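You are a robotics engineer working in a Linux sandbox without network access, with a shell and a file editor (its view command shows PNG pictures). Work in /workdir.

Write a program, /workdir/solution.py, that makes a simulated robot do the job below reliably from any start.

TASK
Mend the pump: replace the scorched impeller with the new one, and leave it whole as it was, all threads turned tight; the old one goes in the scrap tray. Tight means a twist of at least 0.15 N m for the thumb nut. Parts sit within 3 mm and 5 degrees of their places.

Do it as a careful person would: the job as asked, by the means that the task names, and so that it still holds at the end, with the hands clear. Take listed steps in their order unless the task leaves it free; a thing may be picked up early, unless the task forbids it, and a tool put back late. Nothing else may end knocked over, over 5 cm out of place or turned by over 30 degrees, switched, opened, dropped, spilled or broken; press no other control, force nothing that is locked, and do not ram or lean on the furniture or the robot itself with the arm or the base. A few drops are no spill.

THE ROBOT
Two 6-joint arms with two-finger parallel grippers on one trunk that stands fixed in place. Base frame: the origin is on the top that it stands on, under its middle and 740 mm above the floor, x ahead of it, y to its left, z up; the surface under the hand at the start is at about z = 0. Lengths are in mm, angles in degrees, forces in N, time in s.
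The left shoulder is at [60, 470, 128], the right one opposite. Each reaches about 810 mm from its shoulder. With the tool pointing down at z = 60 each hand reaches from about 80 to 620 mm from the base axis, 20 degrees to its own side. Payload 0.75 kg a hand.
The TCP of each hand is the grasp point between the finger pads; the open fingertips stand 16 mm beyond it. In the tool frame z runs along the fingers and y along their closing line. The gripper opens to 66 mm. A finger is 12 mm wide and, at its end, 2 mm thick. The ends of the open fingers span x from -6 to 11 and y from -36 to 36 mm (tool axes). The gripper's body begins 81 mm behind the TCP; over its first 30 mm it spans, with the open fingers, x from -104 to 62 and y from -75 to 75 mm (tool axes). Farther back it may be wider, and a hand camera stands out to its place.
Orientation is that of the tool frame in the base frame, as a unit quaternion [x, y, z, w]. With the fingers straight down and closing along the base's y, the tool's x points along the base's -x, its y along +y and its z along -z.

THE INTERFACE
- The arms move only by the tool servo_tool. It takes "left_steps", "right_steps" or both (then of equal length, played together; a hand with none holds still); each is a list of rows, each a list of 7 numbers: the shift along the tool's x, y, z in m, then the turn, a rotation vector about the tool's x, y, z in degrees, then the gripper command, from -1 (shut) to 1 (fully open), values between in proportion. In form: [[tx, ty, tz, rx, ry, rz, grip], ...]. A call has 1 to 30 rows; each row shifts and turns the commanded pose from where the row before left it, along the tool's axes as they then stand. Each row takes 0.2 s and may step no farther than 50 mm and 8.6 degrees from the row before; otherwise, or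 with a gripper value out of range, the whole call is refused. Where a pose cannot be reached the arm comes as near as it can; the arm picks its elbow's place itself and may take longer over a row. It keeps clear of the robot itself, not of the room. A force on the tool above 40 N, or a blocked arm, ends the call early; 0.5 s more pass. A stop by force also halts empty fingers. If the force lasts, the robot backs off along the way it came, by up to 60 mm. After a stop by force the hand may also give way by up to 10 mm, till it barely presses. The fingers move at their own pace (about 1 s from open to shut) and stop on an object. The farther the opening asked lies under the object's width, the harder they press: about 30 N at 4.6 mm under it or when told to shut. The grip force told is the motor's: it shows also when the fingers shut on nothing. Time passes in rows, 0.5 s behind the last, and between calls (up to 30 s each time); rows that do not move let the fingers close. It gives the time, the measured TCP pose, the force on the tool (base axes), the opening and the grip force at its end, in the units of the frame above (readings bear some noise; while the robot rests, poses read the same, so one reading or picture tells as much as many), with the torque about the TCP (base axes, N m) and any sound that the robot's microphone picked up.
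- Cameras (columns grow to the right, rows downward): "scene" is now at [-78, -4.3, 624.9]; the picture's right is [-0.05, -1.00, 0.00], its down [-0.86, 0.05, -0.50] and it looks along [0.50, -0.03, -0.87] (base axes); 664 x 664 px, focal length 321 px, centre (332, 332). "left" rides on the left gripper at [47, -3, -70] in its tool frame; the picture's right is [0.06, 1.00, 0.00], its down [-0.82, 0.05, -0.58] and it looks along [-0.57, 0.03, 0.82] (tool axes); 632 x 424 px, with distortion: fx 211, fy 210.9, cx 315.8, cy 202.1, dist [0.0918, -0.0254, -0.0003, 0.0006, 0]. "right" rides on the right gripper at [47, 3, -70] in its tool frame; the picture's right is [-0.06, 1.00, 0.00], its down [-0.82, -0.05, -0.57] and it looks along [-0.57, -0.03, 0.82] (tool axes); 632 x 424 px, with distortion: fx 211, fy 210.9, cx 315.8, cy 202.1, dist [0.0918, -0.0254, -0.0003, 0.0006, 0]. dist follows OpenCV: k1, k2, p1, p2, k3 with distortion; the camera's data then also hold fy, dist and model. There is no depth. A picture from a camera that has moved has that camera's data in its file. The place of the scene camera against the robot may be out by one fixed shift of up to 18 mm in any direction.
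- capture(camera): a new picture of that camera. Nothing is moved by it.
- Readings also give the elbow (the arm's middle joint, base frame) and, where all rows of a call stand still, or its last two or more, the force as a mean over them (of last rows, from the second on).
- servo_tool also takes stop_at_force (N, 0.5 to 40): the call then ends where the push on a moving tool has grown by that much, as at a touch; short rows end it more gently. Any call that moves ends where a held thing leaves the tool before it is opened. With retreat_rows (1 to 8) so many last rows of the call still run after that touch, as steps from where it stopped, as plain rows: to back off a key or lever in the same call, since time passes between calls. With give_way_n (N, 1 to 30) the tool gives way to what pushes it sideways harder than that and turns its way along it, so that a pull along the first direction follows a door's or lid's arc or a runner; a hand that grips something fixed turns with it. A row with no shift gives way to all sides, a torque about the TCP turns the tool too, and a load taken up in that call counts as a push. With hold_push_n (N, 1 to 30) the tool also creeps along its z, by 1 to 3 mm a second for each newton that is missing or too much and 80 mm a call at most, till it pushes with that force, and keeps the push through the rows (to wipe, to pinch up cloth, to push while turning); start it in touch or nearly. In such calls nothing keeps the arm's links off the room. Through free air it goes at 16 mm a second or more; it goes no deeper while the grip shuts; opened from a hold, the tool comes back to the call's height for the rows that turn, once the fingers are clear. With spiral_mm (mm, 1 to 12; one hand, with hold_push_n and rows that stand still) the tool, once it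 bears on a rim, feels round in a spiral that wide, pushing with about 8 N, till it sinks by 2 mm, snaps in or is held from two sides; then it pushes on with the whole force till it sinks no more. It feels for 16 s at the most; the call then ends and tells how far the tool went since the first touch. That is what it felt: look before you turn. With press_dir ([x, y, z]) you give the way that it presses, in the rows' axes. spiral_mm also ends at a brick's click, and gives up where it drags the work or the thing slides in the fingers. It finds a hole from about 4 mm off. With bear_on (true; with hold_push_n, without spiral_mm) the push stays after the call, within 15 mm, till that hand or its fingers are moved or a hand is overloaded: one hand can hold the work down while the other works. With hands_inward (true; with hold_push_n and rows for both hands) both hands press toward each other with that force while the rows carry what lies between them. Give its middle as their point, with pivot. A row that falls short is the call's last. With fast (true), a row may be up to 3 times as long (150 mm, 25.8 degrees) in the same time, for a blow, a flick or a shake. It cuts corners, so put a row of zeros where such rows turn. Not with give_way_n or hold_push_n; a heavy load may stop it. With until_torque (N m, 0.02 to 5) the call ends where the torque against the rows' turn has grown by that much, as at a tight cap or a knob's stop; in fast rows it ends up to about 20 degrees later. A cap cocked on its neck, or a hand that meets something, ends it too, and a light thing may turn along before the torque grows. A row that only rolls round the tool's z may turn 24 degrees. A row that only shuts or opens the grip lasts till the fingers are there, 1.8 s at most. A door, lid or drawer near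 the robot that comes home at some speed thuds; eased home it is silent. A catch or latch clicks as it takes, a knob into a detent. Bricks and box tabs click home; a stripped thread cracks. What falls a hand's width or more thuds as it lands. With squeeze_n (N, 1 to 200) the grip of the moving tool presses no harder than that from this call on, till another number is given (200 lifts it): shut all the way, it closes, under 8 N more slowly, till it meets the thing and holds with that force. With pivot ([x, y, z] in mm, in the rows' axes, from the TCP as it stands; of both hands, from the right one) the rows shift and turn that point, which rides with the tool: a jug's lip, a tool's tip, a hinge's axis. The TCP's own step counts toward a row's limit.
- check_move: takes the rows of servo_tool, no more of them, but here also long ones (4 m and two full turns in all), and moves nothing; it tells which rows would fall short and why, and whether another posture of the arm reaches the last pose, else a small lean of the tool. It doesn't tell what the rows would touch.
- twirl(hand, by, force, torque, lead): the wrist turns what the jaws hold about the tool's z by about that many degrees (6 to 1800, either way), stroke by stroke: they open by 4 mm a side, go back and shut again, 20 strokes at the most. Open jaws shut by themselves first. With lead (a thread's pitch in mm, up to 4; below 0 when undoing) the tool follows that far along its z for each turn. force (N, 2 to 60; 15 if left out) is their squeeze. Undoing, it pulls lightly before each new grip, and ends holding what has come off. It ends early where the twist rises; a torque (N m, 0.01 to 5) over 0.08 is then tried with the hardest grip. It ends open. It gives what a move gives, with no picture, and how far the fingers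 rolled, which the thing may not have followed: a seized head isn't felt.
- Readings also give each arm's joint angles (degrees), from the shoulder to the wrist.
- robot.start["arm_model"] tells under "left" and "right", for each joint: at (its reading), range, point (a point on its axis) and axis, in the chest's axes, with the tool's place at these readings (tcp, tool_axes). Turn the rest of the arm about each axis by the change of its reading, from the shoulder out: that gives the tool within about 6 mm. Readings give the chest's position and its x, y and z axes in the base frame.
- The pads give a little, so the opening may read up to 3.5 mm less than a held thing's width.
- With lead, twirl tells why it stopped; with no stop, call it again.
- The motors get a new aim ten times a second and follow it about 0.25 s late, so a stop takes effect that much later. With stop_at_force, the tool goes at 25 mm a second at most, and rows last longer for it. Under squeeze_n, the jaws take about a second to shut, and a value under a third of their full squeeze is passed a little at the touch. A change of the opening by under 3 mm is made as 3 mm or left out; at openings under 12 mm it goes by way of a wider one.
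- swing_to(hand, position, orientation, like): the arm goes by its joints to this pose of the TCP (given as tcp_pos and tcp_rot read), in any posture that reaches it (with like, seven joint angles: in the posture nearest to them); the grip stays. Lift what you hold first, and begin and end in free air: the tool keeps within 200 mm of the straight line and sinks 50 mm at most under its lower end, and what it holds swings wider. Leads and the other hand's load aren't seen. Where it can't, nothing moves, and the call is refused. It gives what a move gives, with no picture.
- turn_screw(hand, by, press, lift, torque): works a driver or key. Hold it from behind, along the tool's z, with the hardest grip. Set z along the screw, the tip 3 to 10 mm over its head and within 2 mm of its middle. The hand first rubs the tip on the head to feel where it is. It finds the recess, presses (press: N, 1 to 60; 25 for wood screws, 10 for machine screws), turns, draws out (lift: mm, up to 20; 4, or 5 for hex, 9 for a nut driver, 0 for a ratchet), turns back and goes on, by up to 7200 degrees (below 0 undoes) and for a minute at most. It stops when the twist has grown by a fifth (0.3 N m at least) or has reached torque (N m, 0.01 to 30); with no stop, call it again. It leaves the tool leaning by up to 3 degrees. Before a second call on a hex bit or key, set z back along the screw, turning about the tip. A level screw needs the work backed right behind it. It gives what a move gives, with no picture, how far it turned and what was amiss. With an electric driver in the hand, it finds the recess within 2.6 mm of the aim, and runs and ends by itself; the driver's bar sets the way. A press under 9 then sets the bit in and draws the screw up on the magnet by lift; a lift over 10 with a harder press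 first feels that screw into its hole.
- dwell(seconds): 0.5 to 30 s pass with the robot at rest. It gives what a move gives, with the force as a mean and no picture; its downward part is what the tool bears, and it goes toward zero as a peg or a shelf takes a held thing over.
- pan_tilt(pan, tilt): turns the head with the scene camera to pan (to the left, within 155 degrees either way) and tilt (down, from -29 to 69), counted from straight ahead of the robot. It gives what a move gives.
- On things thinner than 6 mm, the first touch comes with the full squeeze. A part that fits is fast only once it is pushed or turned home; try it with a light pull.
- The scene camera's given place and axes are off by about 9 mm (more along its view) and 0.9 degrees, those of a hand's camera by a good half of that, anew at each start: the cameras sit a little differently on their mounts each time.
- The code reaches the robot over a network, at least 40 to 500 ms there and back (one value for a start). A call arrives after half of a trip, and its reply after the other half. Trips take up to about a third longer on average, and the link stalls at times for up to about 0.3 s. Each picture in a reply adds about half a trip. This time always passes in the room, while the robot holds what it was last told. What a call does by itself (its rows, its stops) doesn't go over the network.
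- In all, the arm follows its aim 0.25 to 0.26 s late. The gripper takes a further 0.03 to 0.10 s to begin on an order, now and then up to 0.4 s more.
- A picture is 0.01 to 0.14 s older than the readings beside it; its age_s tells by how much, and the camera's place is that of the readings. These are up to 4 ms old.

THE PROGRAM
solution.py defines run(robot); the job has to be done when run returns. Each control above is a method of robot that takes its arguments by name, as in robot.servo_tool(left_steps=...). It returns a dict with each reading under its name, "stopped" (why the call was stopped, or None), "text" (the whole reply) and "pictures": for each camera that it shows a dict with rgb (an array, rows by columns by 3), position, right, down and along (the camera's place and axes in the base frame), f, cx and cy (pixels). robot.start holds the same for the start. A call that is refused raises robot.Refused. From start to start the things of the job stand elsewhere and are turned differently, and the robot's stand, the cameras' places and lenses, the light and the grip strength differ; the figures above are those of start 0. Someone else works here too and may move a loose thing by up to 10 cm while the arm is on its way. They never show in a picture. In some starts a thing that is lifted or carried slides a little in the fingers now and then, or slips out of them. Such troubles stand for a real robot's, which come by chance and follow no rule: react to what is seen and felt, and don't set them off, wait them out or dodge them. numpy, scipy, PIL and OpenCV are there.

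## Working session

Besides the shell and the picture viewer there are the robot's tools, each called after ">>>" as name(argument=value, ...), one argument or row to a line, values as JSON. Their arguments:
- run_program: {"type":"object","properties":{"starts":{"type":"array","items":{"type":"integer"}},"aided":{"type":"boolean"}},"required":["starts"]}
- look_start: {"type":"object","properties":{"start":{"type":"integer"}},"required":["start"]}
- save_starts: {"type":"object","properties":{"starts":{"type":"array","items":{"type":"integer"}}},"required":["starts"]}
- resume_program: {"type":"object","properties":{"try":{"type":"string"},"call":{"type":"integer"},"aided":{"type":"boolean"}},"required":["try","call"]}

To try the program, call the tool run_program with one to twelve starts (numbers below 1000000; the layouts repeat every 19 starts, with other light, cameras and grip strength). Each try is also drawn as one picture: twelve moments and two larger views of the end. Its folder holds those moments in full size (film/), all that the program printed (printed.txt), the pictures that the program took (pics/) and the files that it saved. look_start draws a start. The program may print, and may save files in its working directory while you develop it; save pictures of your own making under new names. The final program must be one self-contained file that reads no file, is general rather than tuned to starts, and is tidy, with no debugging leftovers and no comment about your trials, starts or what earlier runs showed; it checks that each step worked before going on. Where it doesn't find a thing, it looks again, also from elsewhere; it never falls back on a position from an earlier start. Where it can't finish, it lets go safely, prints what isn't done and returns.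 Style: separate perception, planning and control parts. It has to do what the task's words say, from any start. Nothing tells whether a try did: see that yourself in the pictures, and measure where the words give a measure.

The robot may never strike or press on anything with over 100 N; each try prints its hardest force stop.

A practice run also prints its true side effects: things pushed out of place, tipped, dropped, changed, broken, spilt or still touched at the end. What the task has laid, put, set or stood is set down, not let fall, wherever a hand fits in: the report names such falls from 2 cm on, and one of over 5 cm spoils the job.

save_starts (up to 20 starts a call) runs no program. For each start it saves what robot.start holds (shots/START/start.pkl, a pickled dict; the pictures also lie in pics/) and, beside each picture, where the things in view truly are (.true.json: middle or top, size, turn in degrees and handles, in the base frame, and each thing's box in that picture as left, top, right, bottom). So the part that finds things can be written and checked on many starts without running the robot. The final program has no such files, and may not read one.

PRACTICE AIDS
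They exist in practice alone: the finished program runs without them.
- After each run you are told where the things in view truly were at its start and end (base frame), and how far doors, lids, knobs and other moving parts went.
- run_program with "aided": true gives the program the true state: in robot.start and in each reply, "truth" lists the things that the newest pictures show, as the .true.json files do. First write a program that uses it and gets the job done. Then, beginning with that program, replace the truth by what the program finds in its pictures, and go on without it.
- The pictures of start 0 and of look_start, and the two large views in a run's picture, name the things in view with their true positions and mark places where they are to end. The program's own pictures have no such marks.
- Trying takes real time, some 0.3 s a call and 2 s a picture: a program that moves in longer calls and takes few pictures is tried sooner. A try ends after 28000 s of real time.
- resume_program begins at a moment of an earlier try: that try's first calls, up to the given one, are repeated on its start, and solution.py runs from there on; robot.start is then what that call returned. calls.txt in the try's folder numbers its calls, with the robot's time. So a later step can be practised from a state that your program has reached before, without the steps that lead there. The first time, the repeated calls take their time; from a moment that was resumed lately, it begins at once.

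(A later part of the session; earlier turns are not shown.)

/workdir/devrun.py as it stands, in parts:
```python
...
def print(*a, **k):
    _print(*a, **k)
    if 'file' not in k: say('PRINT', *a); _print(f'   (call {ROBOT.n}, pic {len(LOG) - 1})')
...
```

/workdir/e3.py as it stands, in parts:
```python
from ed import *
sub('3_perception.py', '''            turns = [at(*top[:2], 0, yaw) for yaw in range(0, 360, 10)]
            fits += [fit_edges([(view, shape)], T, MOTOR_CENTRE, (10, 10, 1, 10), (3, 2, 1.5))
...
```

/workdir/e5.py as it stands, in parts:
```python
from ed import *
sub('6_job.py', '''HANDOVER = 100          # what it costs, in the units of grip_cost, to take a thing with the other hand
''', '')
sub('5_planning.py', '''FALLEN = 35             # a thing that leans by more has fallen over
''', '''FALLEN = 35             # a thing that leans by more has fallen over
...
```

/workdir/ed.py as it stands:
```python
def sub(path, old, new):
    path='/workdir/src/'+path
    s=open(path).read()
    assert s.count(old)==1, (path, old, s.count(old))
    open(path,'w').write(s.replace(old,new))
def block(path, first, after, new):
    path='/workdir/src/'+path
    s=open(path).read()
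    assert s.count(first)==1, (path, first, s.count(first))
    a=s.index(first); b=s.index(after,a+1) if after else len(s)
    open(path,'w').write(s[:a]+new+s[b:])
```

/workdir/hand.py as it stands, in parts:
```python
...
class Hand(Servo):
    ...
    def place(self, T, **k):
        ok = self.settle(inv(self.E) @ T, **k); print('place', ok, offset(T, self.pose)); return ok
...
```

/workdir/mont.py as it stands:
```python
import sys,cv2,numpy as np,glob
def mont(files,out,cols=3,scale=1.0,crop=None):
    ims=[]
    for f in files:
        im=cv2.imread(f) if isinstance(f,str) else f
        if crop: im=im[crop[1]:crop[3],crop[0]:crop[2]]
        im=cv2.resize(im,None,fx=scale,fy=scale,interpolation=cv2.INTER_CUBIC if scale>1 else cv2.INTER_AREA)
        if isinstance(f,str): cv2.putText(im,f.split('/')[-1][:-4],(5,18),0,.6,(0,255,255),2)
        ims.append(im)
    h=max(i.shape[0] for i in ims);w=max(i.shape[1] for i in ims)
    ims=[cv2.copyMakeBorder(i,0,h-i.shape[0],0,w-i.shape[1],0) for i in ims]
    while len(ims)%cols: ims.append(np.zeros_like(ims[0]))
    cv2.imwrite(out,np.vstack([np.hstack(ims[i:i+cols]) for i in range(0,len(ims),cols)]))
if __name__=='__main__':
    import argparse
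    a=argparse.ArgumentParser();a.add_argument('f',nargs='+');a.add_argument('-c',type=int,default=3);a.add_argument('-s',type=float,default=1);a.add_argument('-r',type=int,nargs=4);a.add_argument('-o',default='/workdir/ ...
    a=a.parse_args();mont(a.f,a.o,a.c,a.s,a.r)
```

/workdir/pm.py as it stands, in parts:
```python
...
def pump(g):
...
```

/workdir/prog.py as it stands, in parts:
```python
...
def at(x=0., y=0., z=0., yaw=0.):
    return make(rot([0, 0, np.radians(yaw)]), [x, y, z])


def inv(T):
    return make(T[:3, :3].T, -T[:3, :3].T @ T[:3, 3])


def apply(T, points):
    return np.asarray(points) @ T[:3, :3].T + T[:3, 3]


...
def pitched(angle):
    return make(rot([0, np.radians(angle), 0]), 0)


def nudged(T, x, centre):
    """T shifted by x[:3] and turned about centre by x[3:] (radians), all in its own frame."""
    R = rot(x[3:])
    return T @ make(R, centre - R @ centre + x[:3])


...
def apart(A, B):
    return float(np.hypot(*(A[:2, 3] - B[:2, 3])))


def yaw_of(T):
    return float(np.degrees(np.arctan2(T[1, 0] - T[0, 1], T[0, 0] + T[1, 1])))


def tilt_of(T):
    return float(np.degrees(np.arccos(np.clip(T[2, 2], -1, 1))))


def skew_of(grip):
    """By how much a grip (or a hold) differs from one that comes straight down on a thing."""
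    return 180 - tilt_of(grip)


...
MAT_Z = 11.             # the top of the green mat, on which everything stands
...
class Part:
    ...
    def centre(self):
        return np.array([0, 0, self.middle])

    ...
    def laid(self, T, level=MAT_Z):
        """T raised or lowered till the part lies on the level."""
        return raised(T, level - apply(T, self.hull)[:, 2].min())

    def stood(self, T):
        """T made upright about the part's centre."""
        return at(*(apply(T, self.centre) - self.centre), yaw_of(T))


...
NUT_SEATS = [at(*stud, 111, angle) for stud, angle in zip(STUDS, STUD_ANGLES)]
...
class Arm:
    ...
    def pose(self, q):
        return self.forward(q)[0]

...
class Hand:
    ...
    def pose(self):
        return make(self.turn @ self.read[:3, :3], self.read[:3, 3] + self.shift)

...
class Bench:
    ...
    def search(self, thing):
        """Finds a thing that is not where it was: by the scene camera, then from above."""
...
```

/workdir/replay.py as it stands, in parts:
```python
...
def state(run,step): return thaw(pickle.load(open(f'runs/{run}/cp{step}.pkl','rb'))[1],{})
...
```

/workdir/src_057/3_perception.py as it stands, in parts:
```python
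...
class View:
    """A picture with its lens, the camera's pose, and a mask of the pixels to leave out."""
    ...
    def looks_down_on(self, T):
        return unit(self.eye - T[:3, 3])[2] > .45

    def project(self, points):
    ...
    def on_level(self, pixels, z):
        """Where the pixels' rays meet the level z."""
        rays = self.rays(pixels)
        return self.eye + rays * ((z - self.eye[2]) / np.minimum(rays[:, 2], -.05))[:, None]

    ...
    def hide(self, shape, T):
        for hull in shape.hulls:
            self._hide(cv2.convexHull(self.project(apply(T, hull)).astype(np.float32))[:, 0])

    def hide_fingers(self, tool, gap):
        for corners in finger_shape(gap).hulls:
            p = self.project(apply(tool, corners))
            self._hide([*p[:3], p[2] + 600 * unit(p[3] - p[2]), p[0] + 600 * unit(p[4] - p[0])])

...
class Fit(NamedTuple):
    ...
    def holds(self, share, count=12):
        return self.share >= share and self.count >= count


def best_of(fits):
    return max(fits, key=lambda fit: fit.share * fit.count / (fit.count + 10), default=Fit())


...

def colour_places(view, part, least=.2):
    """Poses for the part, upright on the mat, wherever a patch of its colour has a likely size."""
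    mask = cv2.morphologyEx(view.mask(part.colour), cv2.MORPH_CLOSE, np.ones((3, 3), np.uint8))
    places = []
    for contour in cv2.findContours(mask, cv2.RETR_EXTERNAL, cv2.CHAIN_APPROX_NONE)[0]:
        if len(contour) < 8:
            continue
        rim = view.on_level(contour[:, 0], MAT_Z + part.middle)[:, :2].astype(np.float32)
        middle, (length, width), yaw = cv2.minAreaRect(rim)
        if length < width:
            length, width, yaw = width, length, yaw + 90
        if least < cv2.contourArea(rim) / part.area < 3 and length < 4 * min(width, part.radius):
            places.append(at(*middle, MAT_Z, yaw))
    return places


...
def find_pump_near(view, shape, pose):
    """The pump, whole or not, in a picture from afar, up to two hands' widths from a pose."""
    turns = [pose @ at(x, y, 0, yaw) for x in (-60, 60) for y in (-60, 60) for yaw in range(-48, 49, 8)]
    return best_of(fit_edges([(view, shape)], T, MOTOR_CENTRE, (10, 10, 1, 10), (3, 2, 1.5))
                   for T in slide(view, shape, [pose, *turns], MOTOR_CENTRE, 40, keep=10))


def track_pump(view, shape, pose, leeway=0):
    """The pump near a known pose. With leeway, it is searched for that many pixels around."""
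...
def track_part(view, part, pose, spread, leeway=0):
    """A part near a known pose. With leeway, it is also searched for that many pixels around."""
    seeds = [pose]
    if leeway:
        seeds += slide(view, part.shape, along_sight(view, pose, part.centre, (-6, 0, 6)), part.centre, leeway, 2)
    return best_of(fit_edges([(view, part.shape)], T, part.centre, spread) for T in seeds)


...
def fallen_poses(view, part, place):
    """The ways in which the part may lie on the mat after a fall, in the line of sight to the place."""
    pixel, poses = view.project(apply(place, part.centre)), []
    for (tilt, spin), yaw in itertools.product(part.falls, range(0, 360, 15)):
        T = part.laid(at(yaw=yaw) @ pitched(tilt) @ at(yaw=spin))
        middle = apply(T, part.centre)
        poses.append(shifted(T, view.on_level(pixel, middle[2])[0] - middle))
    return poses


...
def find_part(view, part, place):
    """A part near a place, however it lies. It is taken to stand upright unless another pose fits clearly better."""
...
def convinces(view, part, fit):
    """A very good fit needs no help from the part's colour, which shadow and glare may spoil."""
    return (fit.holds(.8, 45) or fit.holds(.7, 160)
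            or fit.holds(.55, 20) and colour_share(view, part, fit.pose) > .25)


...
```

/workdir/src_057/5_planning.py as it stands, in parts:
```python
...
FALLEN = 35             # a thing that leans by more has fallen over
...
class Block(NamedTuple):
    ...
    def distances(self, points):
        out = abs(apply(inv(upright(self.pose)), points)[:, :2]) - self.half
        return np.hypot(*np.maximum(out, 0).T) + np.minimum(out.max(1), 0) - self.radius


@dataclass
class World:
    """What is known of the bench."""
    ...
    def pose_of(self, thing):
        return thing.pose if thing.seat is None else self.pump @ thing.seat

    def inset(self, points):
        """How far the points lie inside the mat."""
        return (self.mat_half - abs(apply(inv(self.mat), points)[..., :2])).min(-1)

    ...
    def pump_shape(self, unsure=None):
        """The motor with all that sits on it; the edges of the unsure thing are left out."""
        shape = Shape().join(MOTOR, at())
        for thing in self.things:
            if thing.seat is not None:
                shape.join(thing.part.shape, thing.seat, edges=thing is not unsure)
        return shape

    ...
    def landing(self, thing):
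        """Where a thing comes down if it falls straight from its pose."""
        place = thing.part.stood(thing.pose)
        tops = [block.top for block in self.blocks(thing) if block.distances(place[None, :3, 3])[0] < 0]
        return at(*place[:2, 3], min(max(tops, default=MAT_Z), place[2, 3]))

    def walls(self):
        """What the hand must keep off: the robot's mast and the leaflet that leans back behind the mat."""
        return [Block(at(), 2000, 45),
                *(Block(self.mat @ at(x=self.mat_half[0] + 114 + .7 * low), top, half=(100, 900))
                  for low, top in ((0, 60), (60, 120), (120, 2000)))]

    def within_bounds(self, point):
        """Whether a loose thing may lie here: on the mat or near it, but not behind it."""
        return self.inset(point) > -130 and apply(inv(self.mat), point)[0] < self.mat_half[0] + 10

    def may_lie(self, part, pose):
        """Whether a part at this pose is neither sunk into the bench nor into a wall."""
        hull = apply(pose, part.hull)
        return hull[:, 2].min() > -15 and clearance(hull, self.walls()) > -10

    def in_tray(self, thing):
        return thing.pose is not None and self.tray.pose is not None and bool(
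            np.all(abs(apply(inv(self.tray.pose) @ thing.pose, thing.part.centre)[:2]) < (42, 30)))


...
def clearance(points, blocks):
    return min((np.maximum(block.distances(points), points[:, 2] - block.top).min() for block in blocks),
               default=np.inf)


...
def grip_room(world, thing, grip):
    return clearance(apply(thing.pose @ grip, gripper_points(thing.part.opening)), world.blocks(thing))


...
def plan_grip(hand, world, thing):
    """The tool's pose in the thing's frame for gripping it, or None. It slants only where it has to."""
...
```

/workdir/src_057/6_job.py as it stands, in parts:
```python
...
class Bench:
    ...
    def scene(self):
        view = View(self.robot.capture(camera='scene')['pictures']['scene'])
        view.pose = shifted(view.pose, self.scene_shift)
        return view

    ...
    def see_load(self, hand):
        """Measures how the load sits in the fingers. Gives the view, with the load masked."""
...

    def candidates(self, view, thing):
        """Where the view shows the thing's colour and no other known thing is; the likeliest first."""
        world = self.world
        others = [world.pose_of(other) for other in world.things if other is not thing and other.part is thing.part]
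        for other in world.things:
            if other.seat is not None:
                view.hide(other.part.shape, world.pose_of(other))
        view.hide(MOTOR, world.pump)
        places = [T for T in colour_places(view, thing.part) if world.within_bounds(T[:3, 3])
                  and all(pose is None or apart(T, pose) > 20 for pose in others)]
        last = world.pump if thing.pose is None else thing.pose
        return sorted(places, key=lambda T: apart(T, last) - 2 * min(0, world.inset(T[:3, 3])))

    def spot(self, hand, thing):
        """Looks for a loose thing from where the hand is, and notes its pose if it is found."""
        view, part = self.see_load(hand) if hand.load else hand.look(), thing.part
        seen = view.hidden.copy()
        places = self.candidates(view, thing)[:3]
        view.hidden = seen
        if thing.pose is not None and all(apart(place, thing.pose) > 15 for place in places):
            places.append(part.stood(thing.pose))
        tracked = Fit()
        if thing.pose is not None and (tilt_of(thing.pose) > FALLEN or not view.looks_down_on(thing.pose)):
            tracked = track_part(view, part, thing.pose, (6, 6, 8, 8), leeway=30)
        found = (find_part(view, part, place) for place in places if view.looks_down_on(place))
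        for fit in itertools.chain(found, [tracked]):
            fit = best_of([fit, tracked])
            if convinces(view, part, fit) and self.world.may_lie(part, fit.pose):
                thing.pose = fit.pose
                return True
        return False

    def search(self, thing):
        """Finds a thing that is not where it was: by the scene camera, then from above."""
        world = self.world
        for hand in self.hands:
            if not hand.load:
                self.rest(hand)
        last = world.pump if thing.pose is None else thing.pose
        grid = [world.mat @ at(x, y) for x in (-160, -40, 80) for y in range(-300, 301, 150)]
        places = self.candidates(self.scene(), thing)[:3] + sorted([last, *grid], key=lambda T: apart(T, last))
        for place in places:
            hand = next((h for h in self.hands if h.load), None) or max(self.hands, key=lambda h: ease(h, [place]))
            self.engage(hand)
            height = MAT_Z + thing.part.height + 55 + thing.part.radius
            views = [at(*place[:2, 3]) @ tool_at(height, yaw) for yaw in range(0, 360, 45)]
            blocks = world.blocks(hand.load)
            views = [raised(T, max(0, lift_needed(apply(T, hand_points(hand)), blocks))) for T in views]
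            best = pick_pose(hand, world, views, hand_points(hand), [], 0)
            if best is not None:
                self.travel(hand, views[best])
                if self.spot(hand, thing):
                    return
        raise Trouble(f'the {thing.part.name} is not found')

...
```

View /workdir/runs/059_start135/film.png

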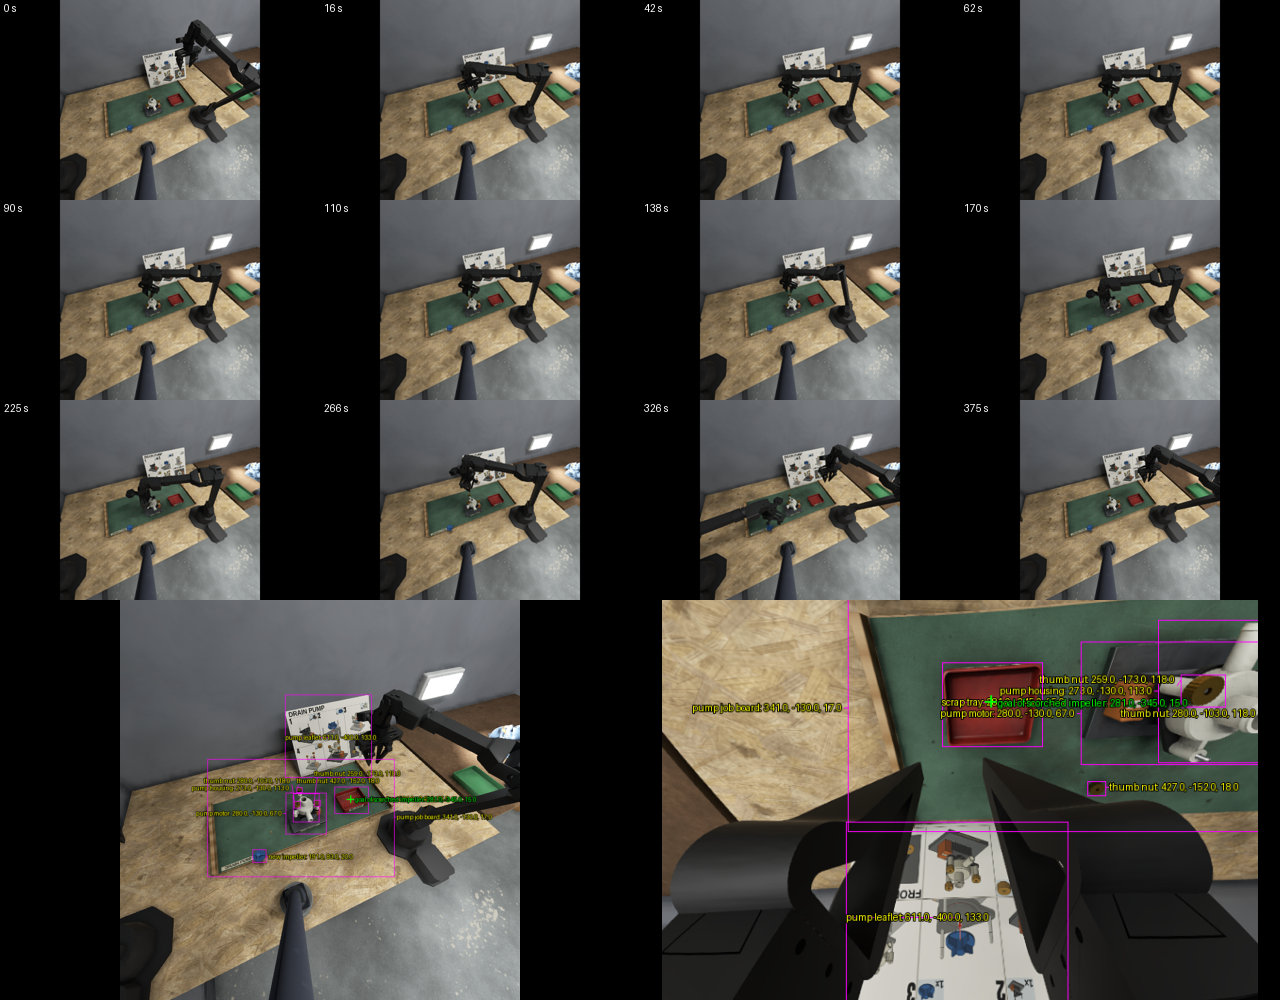

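View /workdir/runs/059_start146/film.png

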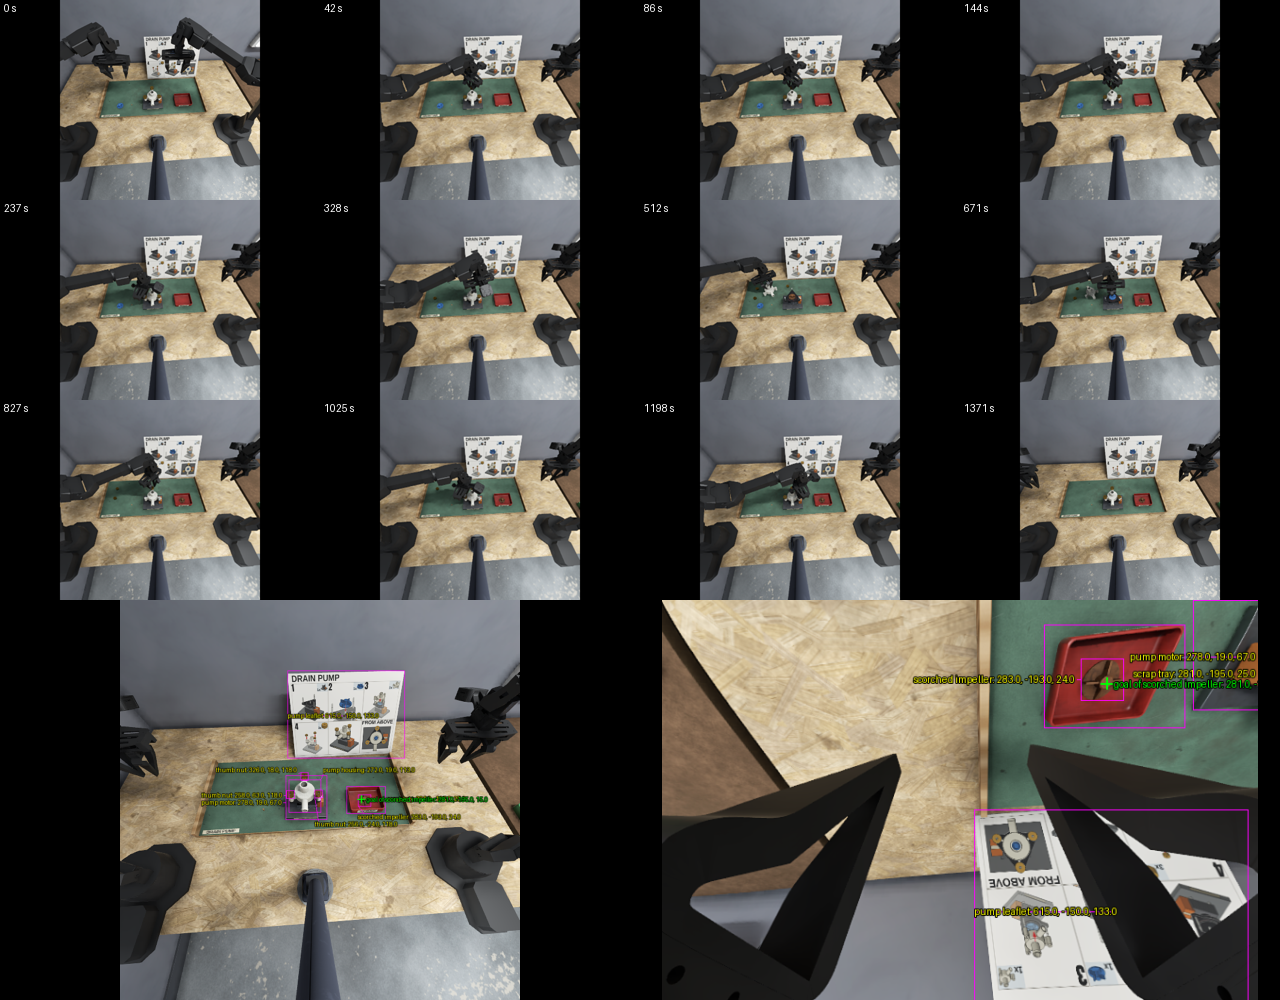

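```bash
cd /workdir; cat pv.py; ls runs/059_start135 runs/059_start135/pics | head -90; sed -n 95,190p runs/059_start135/calls.txt | cut -c1-200
```

```text
import sys,glob,json,cv2,numpy as np
from mont import mont
run=sys.argv[1];a,b=int(sys.argv[2]),int(sys.argv[3]);ims=[]
for f in sorted(glob.glob(f'runs/{run}/pics/*.png')):
    n=int(f.split('/')[-1].split('_')[0])
    if a<=n<=b:
        j=json.load(open(f[:-3]+'json'));im=cv2.resize(cv2.imread(f),(474,318),interpolation=cv2.INTER_AREA)
        print(f.split('/')[-1],np.round(j['position']),np.round(j['along'],2))
        cv2.putText(im,f.split('/')[-1],(3,14),0,.5,(0,255,255),1);ims.append(im)
mont(ims,'v/a.png',4)
runs/059_start135:
calls.txt
film
film.png
pics
printed.txt
solution.py

runs/059_start135/pics:
000_left.json
000_left.png
000_right.json
000_right.png
000_scene.json
000_scene.png
003_scene.json
003_scene.png
005_right.json
005_right.png
007_right.json
007_right.png
010_right.json
010_right.png
012_right.json
012_right.png
013_right.json
013_right.png
017_right.json
017_right.png
020_right.json
020_right.png
030_right.json
030_right.png
033_right.json
033_right.png
036_right.json
036_right.png
039_right.json
039_right.png
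042_right.json
042_right.png
045_right.json
045_right.png
048_right.json
048_right.png
051_right.json
051_right.png
054_right.json
054_right.png
057_right.json
057_right.png
060_right.json
060_right.png
063_right.json
063_right.png
066_right.json
066_right.png
069_right.json
069_right.png
079_right.json
079_right.png
081_right.json
081_right.png
095_right.json
095_right.png
098_right.json
098_right.png
102_right.json
102_right.png
106_right.json
106_right.png
109_right.json
109_right.png
111_right.json
111_right.png
114_right.json
114_right.png
116_right.json
116_right.png
119_right.json
119_right.png
121_right.json
121_right.png
124_right.json
124_right.png
126_right.json
126_right.png
129_right.json
129_right.png
131_right.json
95 183.9 s capture
96 190.6 s servo_tool
97 190.6 s capture
98 197.4 s servo_tool
99 197.5 s capture
100 204.7 s servo_tool
101 204.8 s capture
102 211.4 s servo_tool
103 211.4 s capture
104 218.1 s servo_tool
105 218.1 s capture
106 224.8 s servo_tool
107 224.8 s capture
108 231.4 s servo_tool
109 231.5 s capture
110 232.3 s servo_tool
111 233.1 s servo_tool
112 239.7 s servo_tool
113 239.7 s capture
114 246.5 s servo_tool
115 246.6 s capture
116 247.4 s servo_tool
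117 248.2 s servo_tool
118 249.3 s servo_tool
119 250.1 s servo_tool
120 250.8 s servo_tool
121 251.6 s servo_tool
122 252.4 s servo_tool
123 253.1 s servo_tool
124 253.9 s servo_tool
125 254.6 s servo_tool
126 254.7 s capture
127 258.0 s servo_tool
128 258.8 s servo_tool
129 259.7 s servo_tool
130 262.9 s servo_tool
131 265.9 s servo_tool
132 268.2 s servo_tool
133 268.3 s capture
134 272.7 s servo_tool
135 272.7 s capture
136 276.4 s servo_tool
137 276.5 s capture
138 278.1 s servo_tool
139 278.1 s capture
140 281.4 s servo_tool
141 281.5 s capture
142 285.1 s servo_tool
143 285.2 s capture
144 288.5 s servo_tool
145 288.5 s capture
146 291.2 s servo_tool
147 292.5 s servo_tool
148 292.6 s capture
149 293.8 s servo_tool
150 293.8 s capture
151 295.0 s servo_tool
152 295.1 s capture
153 300.3 s servo_tool
154 300.3 s capture
155 302.7 s servo_tool
156 302.7 s capture
157 307.6 s servo_tool
158 310.9 s servo_tool
159 310.9 s capture
160 314.9 s servo_tool
161 318.0 s servo_tool
162 318.1 s capture
163 320.9 s servo_tool
164 326.0 s servo_tool
165 326.1 s capture
166 331.2 s servo_tool
167 333.6 s servo_tool
168 333.7 s capture
169 336.1 s servo_tool
170 339.9 s servo_tool
171 339.9 s capture
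172 343.6 s servo_tool
173 346.7 s servo_tool
174 346.7 s capture
175 349.8 s servo_tool
176 353.8 s servo_tool
177 353.9 s capture
178 357.9 s servo_tool
179 360.6 s servo_tool
180 360.6 s capture
181 363.3 s servo_tool
182 367.0 s servo_tool
183 367.0 s capture
184 367.9 s servo_tool
185 368.6 s servo_tool
186 371.8 s servo_tool
187 375.2 s servo_tool
```

```bash
cd /workdir && sed -n 108,160p runs/059_start135/calls.txt | tr '\n' ';'; ls runs/059_start135/pics/*.png | sed 's/.*\///' | tr '\n' ' '; python pv.py 059_start135 126 190
```

```text
108 231.4 s servo_tool;109 231.5 s capture;110 232.3 s servo_tool;111 233.1 s servo_tool;112 239.7 s servo_tool;113 239.7 s capture;114 246.5 s servo_tool;115 246.6 s capture;116 247.4 s servo_tool;117 248.2 s servo_tool;118 249.3 s servo_tool;119 250.1 s servo_tool;120 250.8 s servo_tool;121 251.6 s servo_tool;122 252.4 s servo_tool;123 253.1 s servo_tool;124 253.9 s servo_tool;125 254.6 s servo_tool;126 254.7 s capture;127 258.0 s servo_tool;128 258.8 s servo_tool;129 259.7 s servo_tool;130 262.9 s servo_tool;131 265.9 s servo_tool;132 268.2 s servo_tool;133 268.3 s capture;134 272.7 s servo_tool;135 272.7 s capture;136 276.4 s servo_tool;137 276.5 s capture;138 278.1 s servo_tool;139 278.1 s capture;140 281.4 s servo_tool;141 281.5 s capture;142 285.1 s servo_tool;143 285.2 s capture;144 288.5 s servo_tool;145 288.5 s capture;146 291.2 s servo_tool;147 292.5 s servo_tool;148 292.6 s capture;149 293.8 s servo_tool;150 293.8 s capture;151 295.0 s servo_tool;152 295.1 s capture;153 300.3 s servo_tool;154 300.3 s capture;155 302.7 s servo_tool;156 302.7 s capture;157 307.6 s servo_tool;158 310.9 s servo_tool;159 310.9 s capture;160 314.9 s servo_tool;000_left.png 000_right.png 000_scene.png 003_scene.png 005_right.png 007_right.png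 010_right.png 012_right.png 013_right.png 017_right.png 020_right.png 030_right.png 033_right.png 036_right.png 039_right.png 042_right.png 045_right.png 048_right.png 051_right.png 054_right.png 057_right.png 060_right.png 063_right.png 066_right.png 069_right.png 079_right.png 081_right.png 095_right.png 098_right.png 102_right.png 106_right.png 109_right.png 111_right.png 114_right.png 116_right.png 119_right.png 121_right.png 124_right.png 126_right.png 129_right.png 131_right.png 134_right.png 136_right.png 141_right.png 143_right.png 155_right.png 163_right.png 165_scene.png 167_right.png 169_right.png 171_right.png 173_right.png 176_right.png 179_left.png 181_left.png 183_left.png 185_left.png 187_left.png 191_right.png 194_right.png 198_left.png 201_right.png 204_left.png 208_right.png 211_left.png 214_right.png 218_left.png 126_right.png [ 237. -130.  204.] [ 0.27  0.52 -0.81]
129_right.png [ 238. -130.  204.] [ 0.27  0.52 -0.81]
131_right.png [ 237. -130.  204.] [ 0.27  0.52 -0.81]
134_right.png [ 238. -130.  204.] [ 0.26  0.53 -0.81]
136_right.png [ 238. -130.  204.] [ 0.27  0.52 -0.81]
141_right.png [ 237. -130.  208.] [ 0.26  0.52 -0.81]
143_right.png [ 237. -130.  208.] [ 0.27  0.52 -0.81]
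155_right.png [ 237. -129.  223.] [ 0.26  0.5  -0.83]
163_right.png [ 265. -131.  246.] [ 0.56 -0.02 -0.83]
165_scene.png [-75. -38. 631.] [ 0.54 -0.24 -0.81]
167_right.png [ 273. -164.  245.] [ 0.42  0.39 -0.82]
169_right.png [ 267. -161.  245.] [ 0.42  0.39 -0.82]
171_right.png [ 388. -166.  178.] [ 0.41  0.39 -0.82]
173_right.png [ 181. -175.  219.] [ 0.03  0.58 -0.81]
176_right.png [ 263. -313.  179.] [ 0.42  0.4  -0.82]
179_left.png [217. 388. 318.] [ 0.59  0.03 -0.81]
181_left.png [217. 388. 318.] [ 0.59  0.03 -0.81]
183_left.png [217. 388. 318.] [ 0.59  0.03 -0.81]
185_left.png [231. -16. 263.] [ 0.57  0.05 -0.82]
187_left.png [256.  12. 167.] [ 0.59  0.07 -0.8 ]
```

View /workdir/v/a.png

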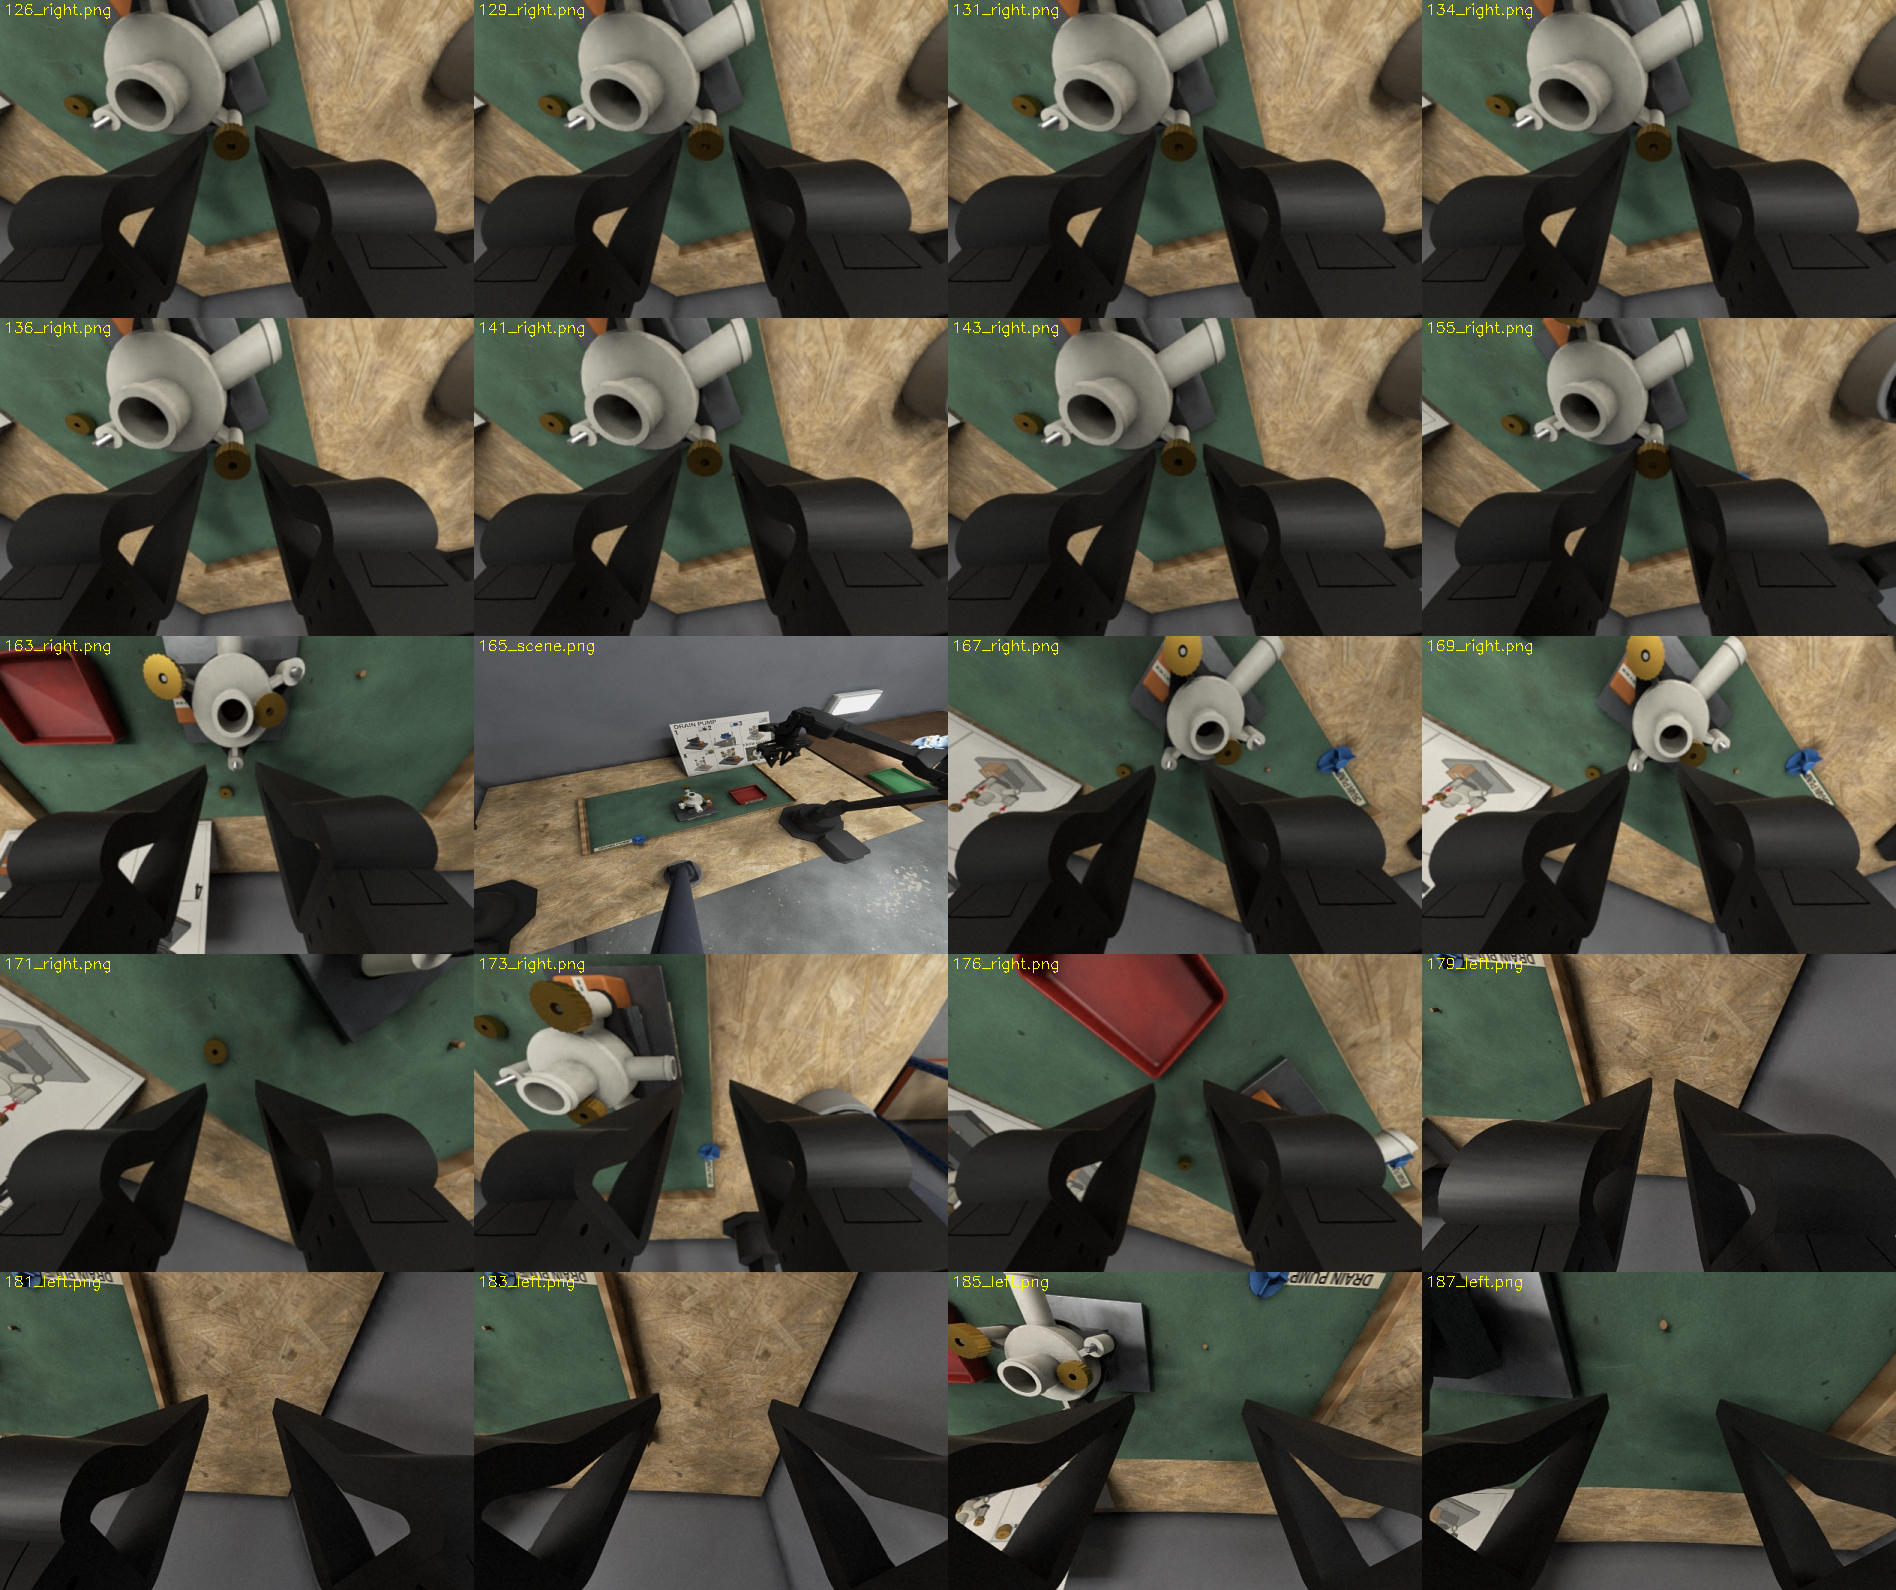

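```bash
cd /workdir && for f in runs/0[3-5]*/trace.txt; do python - "$f" <<'E'
import sys,re
L=open(sys.argv[1]).read().split('\n')
for i,l in enumerate(L):
    if 'slipped out' in l and 'PRINT' in l and not any('INJECT' in x for x in L[max(0,i-6):i]):
        step=[x for x in L[:i] if '=====' in x][-1].split('=====')[1][:28]
        caps=[x.split()[-1] for x in L[:i] if re.search(r'\] [A-Z_]+$',x)][-1]
        nxt=[re.sub(r'.*\]\s+(find|track)',r'\1',x)[:75] for x in L[i:i+80] if ' find ' in x and float(x.split('[')[1].split()[-2])>.6][:1] if True else ''
        print(sys.argv[1].split('/')[1],step,caps,l.split('PRINT')[1][:18],nxt)
E
done 2>&1 | cut -c1-190
```

```text
033_start61  8 tighten nut 1  INSERT  the thumb nut sli ['find thumb nut 0.97 69 [364.38  35.15  10.77  -0.2   -0.25  40.17]']
036_start74  4 take off the housing p ho DRAW_OFF  the housing slipp ['find housing 0.76 236 [282.49  26.87  85.39  -0.02   0.12   0.6 ]']
036_start75  1 take off nut 1 p housing  PARK  the thumb nut sli ['find thumb nut 0.79 68 [423.76  95.21  25.13 -88.3  156.34  -0.56]']
039_start74  5 put the scorched impeller SET_DOWN  the scorched impe ['find scorched impeller 0.8 110 [ 280.61 -180.67   13.57    0.04   -0.07   9']
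045_start92  1 take off nut 1 p housing  PARK  the thumb nut sli ['find thumb nut 0.7 57 [ 337.54 -110.48   -8.66  -73.6    77.43   64.37]']
045_start92  2 take off nut 2 p housing  PARK  the thumb nut sli ['find thumb nut 0.63 19 [ 339.52 -199.58   12.      0.07    0.3   131.42]']
045_start92  9 tighten nut 2 p housing [ CLOSE_IN  the thumb nut sli ['find thumb nut 0.97 70 [ 398.59 -309.04   11.35    0.3     0.56   86.33]']
045_start95  9 tighten nut 2 p housing [ INSERT  the thumb nut sli ['find thumb nut 0.87 40 [290.16 206.85  12.57  -0.07  -0.01  68.34]']
052_start102  9 tighten nut 2 p housing [ CLOSE_IN  the thumb nut sli ['find thumb nut 0.93 66 [250.61 228.46  11.45  -0.04  -0.42  31.97]']
052_start104  5 put the scorched impeller DRAW_OFF  the scorched impe ['find scorched impeller 0.88 118 [190.93 -47.13  14.33  13.75   7.23  96.96]']
052_start104  10 tighten nut 3 p housing  INSERT  the thumb nut sli ['find thumb nut 0.83 82 [ 320.39  119.7    23.92   66.21 -167.15    0.14]']
052_start106  3 take off nut 3 p housing  PARK  the thumb nut sli ['find thumb nut 0.98 45 [325.38  55.11  36.27  65.13  69.35 -59.39]']
052_start109  10 tighten nut 3 p housing  CLOSE_IN  the thumb nut sli ['find thumb nut 0.94 67 [276.65 269.87  12.38   0.16  -0.2   12.  ]']
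052_start117  1 take off nut 1 p housing  PARK  the thumb nut sli ['find thumb nut 0.94 68 [370.3  -46.74  11.16  -0.13   0.25  47.39]']
057_start113  1 take off nut 1 p housing  PARK  the thumb nut sli ['find thumb nut 0.89 65 [346.29  68.35  11.68   0.19   0.1   98.04]']
057_start121  1 take off nut 1 p housing  PARK  the thumb nut sli ['find thumb nut 0.91 30 [335.94 153.09  11.48  -0.06   0.2  123.94]']
057_start121  3 take off nut 3 p housing  PARK  the thumb nut sli ['find thumb nut 0.64 55 [248.36 131.23  20.53  35.95  87.15 -26.54]']
057_start121  10 tighten nut 3 p housing  INSERT  the thumb nut sli ['find thumb nut 0.85 84 [304.4  180.6   26.64 179.9    0.02   0.92]']
057_start123  10 tighten nut 3 p housing  CLOSE_IN  the thumb nut sli ['find thumb nut 0.89 68 [ 268.23  263.12   24.65   98.7    40.93 -102.34]']
057_start130  8 tighten nut 1 p housing [ CLOSE_IN  the thumb nut sli ['find thumb nut 0.97 70 [430.91 -54.52  11.09   0.01   0.48  46.95]']
057_start130  8 tighten nut 1 p housing [ INSERT  the thumb nut sli ['find thumb nut 0.94 65 [348.81 -41.72  22.89 151.03 -96.3   -0.36]']
058_start120  8 tighten nut 1 p housing [ RECOVER  the thumb nut sli ['find thumb nut 0.9 82 [ 395.49 -223.22   25.26   58.8    71.98  -53.72]']
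```

```bash
cd /workdir && cat ed.py && grep -n "colour_places\|may_lie\|candidates(" src/*.py && cp -r src src_059 && python - <<'E'
from ed import *
sub('3_perception.py', '''def colour_places(view, part, least=.2):
    """Poses for the part, upright on the mat, wherever a patch of its colour has a likely size."""''',
'''def colour_places(view, part, level=MAT_Z):
    """Poses for the part, upright on the level, wherever a patch of its colour has a likely size."""''')
sub('3_perception.py', "view.on_level(contour[:, 0], MAT_Z + part.middle)", "view.on_level(contour[:, 0], level + part.middle)")
sub('3_perception.py', '''        if least < cv2.contourArea(rim) / part.area < 3 and length < 4 * min(width, part.radius):
            places.append(at(*middle, MAT_Z, yaw))''', '''        if .2 < cv2.contourArea(rim) / part.area < 3 and length < 4 * min(width, part.radius):
            places.append(at(*middle, level, yaw))''')
sub('3_perception.py', '''"""The ways in which the part may lie on the mat after a fall, in the line of sight to the place."""''',
 '''"""The ways in which the part may lie after a fall, on the level of the place and in the line of sight to it."""''')
sub('3_perception.py', "part.laid(at(yaw=yaw) @ pitched(tilt) @ at(yaw=spin))", "part.laid(at(yaw=yaw) @ pitched(tilt) @ at(yaw=spin), place[2, 3])")
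sub('5_planning.py', '''        return np.hypot(*np.maximum(out, 0).T) + np.minimum(out.max(1), 0) - self.radius
''', '''        return np.hypot(*np.maximum(out, 0).T) + np.minimum(out.max(1), 0) - self.radius

    def under(self, place):
        return self.distances(place[None, :3, 3])[0] < 0
''')
sub('5_planning.py', "if block.distances(place[None, :3, 3])[0] < 0]", "if block.under(place)]")
sub('5_planning.py', '''    def in_tray(self, thing):''', '''    def twin_in_sight(self, view, thing, pose):
        """Whether another thing of its kind is known to be in the view's line of sight to this pose."""
        pixel = view.project(apply(pose, thing.part.centre))
        twins = [self.pose_of(other) for other in self.things if other is not thing and other.part is thing.part]
        centres = [apply(T, thing.part.centre) for T in twins if T is not None]
        return any(np.linalg.norm(view.on_level(pixel, centre[2])[0] - centre) < 18 for centre in centres)

    def in_tray(self, thing):''')
block('6_job.py', '    def candidates(self, view, thing):', '    def search(self, thing):', '''    def candidates(self, view, thing):
        """Where the view shows the thing's colour, on the mat or on top of something; the likeliest first."""
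        world, part = self.world, thing.part
        blocks = [] if thing.pose is None else world.blocks(thing)
        places = [T for block in blocks for T in colour_places(view, part, block.top) if block.under(T)]
        view.hide(world.pump_shape(), world.pump)
        places += [T for T in colour_places(view, part) if world.within_bounds(T[:3, 3])]
        last = world.pump if thing.pose is None else thing.pose
        return sorted((T for T in places if not world.twin_in_sight(view, thing, T)),
                      key=lambda T: apart(T, last) - 2 * min(0, world.inset(T[:3, 3])))

    def spot(self, hand, thing):
        """Looks for a loose thing from where the hand is, and notes its pose if it is found."""
        view, part = self.see_load(hand) if hand.load else hand.look(), thing.part
        seen = view.hidden.copy()
        places = self.candidates(view, thing)[:5]
        view.hidden = seen
        if thing.pose is not None and all(apart(place, thing.pose) > 15 for place in places):
            places.append(part.stood(thing.pose))
        best = tracked = Fit()
        if thing.pose is not None and (tilt_of(thing.pose) > FALLEN or not view.looks_down_on(thing.pose)):
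            tracked = track_part(view, part, thing.pose, (6, 6, 8, 8), leeway=30)
        found = (find_part(view, part, place) for place in places if view.looks_down_on(place))
        for fit in itertools.chain(found, [tracked]):
            fit = best_of([fit, tracked])
            if convinces(view, part, fit) and self.world.may_lie(view, thing, fit.pose):
                best = best_of([best, fit])
                if best.holds(.8):
                    break
        if best.count:
            thing.pose = best.pose
        return best.count > 0

''')
sub('5_planning.py', '''    def may_lie(self, part, pose):
        """Whether a part at this pose is neither sunk into the bench nor into a wall."""
        hull = apply(pose, part.hull)
        return hull[:, 2].min() > -15 and clearance(hull, self.walls()) > -10
''', '''    def may_lie(self, view, thing, pose):
        """Whether what the view shows at this pose can be the thing: it is neither in the bench nor in a wall."""
        hull = apply(pose, thing.part.hull)
        return (hull[:, 2].min() > -15 and clearance(hull, self.walls()) > -10
                and not self.twin_in_sight(view, thing, pose))
''')
sub('6_job.py', '''        places = self.candidates(self.scene(), thing)[:3] + sorted([last, *grid], key=lambda T: apart(T, last))''',
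'''        grid += [world.pump @ seat for seat in NUT_SEATS]
        places = self.candidates(self.scene(), thing)[:4] + sorted([last, *grid], key=lambda T: apart(T, last))''')
E
./mk.sh; cat > t55.py <<'E'
from replay import *
import json,time
b=state('058_start116',1); w=b.world
run='059_start135'
def pic(f):
    j=json.load(open(f'runs/{run}/pics/{f}.json')); j['rgb']=cv2.imread(f'runs/{run}/pics/{f}.png')[:,:,::-1]; return j
w.nuts[0].seat=None; w.nuts[0].pose=at(427,-152,11); nut=w.nuts[1]; nut.seat=None
print(w.pump[:3,3])
class H:
    load=None
    def look(s): 
        v=View(s.p); v.pose=s.T; v.hide_fingers(s.T@inv(s.mount),s.gap); return v
rng=np.random.default_rng(0)
for f,gap in (('163_right',32),('167_right',32),('169_right',32),('171_right',32),('173_right',32),('185_left',66)):
    h=H(); h.p=pic(f); h.gap=gap; h.mount=b.hands[f.endswith('right')].mount
    v=View(h.p); fit=track_pump(v,w.pump_shape(),w.pump,60)
    T0=w.pump@inv(fit.pose)@v.pose if fit.holds(.5,30) else v.pose
    for k in range(3):
        h.T=v.pose if k==1 else T0 if k==0 else nudged(T0,np.r_[rng.normal(0,4,3),rng.normal(0,.03,3)],np.zeros(3))
        nut.pose=at(312,-131,112); t=time.time()
        c=b.candidates(h.look(),nut); r=b.spot(h,nut)
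        print(f,k,round(fit.share,2),[T[:3,3].round().tolist() for T in c],r,apply(nut.pose,[0,0,7]),round(tilt_of(nut.pose)),round(time.time()-t,1))
v=View(pic('165_scene')); fit=find_pump_near(v,w.pump_shape(),w.pump); v.pose=w.pump@inv(fit.pose)@v.pose;nut.pose=at(312,-131,112)
print([T[:3,3].round().tolist() for T in b.candidates(v,nut)])
nut.pose=at(280,-103,111.4)
for h in b.hands:
    g=plan_grip(h,w,nut); print(h.side,None if g is None else (skew_of(g),yaw_of(nut.pose@g@np.diag([-1,1,-1,1])),grip_room(w,nut,g)))
E
python t55.py
```

```text
def sub(path, old, new):
    path='/workdir/src/'+path
    s=open(path).read()
    assert s.count(old)==1, (path, old, s.count(old))
    open(path,'w').write(s.replace(old,new))
def block(path, first, after, new):
    path='/workdir/src/'+path
    s=open(path).read()
    assert s.count(first)==1, (path, first, s.count(first))
    a=s.index(first); b=s.index(after,a+1) if after else len(s)
    open(path,'w').write(s[:a]+new+s[b:])
src/3_perception.py:209:def colour_places(view, part, least=.2):
src/3_perception.py:240:    for place in colour_places(view, HOUSING):
src/5_planning.py:103:    def may_lie(self, part, pose):
src/6_job.py:101:            thing.pose = next(iter(self.candidates(view, thing)), None)
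src/6_job.py:154:    def candidates(self, view, thing):
src/6_job.py:162:        places = [T for T in colour_places(view, thing.part) if world.within_bounds(T[:3, 3])
src/6_job.py:171:        places = self.candidates(view, thing)[:3]
src/6_job.py:181:            if convinces(view, part, fit) and self.world.may_lie(part, fit.pose):
src/6_job.py:194:        places = self.candidates(self.scene(), thing)[:3] + sorted([last, *grid], key=lambda T: apart(T, last))
[ 278.6 -132.3    0. ]
163_right 0 0.74 [[280.0, -105.0, 112.0], [284.0, -101.0, 89.0], [295.0, -88.0, 25.0], [423.0, -490.0, 11.0]] True [ 279.5 -105.6  117.7] 1 1.7
163_right 1 0.74 [[286.0, -108.0, 112.0], [290.0, -103.0, 89.0], [301.0, -91.0, 25.0], [414.0, -481.0, 11.0]] True [ 287.1 -106.5  110.8] 0 1.8
163_right 2 0.74 [[284.0, -102.0, 89.0], [280.0, -107.0, 112.0], [295.0, -91.0, 25.0], [417.0, -493.0, 11.0]] True [ 280.6 -106.3  114.7] 0 1.7
167_right 0 0.74 [] False [ 312. -131.  119.] 0 0.5
167_right 1 0.74 [] False [ 312. -131.  119.] 0 0.5
167_right 2 0.74 [] False [ 312. -131.  119.] 0 0.5
169_right 0 0.71 [[300.0, -71.0, 25.0]] False [ 312. -131.  119.] 0 0.9
169_right 1 0.71 [[308.0, -68.0, 25.0]] False [ 312. -131.  119.] 0 0.8
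169_right 2 0.71 [[298.0, -106.0, 89.0], [312.0, -78.0, 25.0], [271.0, -210.0, 11.0]] False [ 312. -131.  119.] 0 1.6
171_right 0 0.12 [] False [ 312. -131.  119.] 0 0.1
171_right 1 0.12 [] False [ 312. -131.  119.] 0 0.1
171_right 2 0.12 [] False [ 312. -131.  119.] 0 0.1
173_right 0 0.7 [] False [ 312. -131.  119.] 0 0.5
173_right 1 0.7 [] False [ 312. -131.  119.] 0 0.5
173_right 2 0.7 [] False [ 312. -131.  119.] 0 0.5
185_left 0 0.81 [[298.0, -139.0, 58.0], [287.0, -119.0, 89.0], [279.0, -104.0, 112.0]] True [ 279.5 -105.5  118.3] 0 0.6
185_left 1 0.81 [[292.0, -118.0, 89.0], [283.0, -104.0, 112.0]] True [ 284.  -104.6  118.4] 1 0.2
185_left 2 0.81 [[292.0, -140.0, 58.0], [282.0, -120.0, 89.0], [275.0, -106.0, 112.0]] True [ 275.8 -108.4  116.5] 1 0.6
[[294.0, -107.0, 89.0], [278.0, -104.0, 112.0]]
left (30.0, -59.99999999999999, np.float64(1.0628856829700197))
right (0.0, 90.0, np.float64(1.200000000000017))
```

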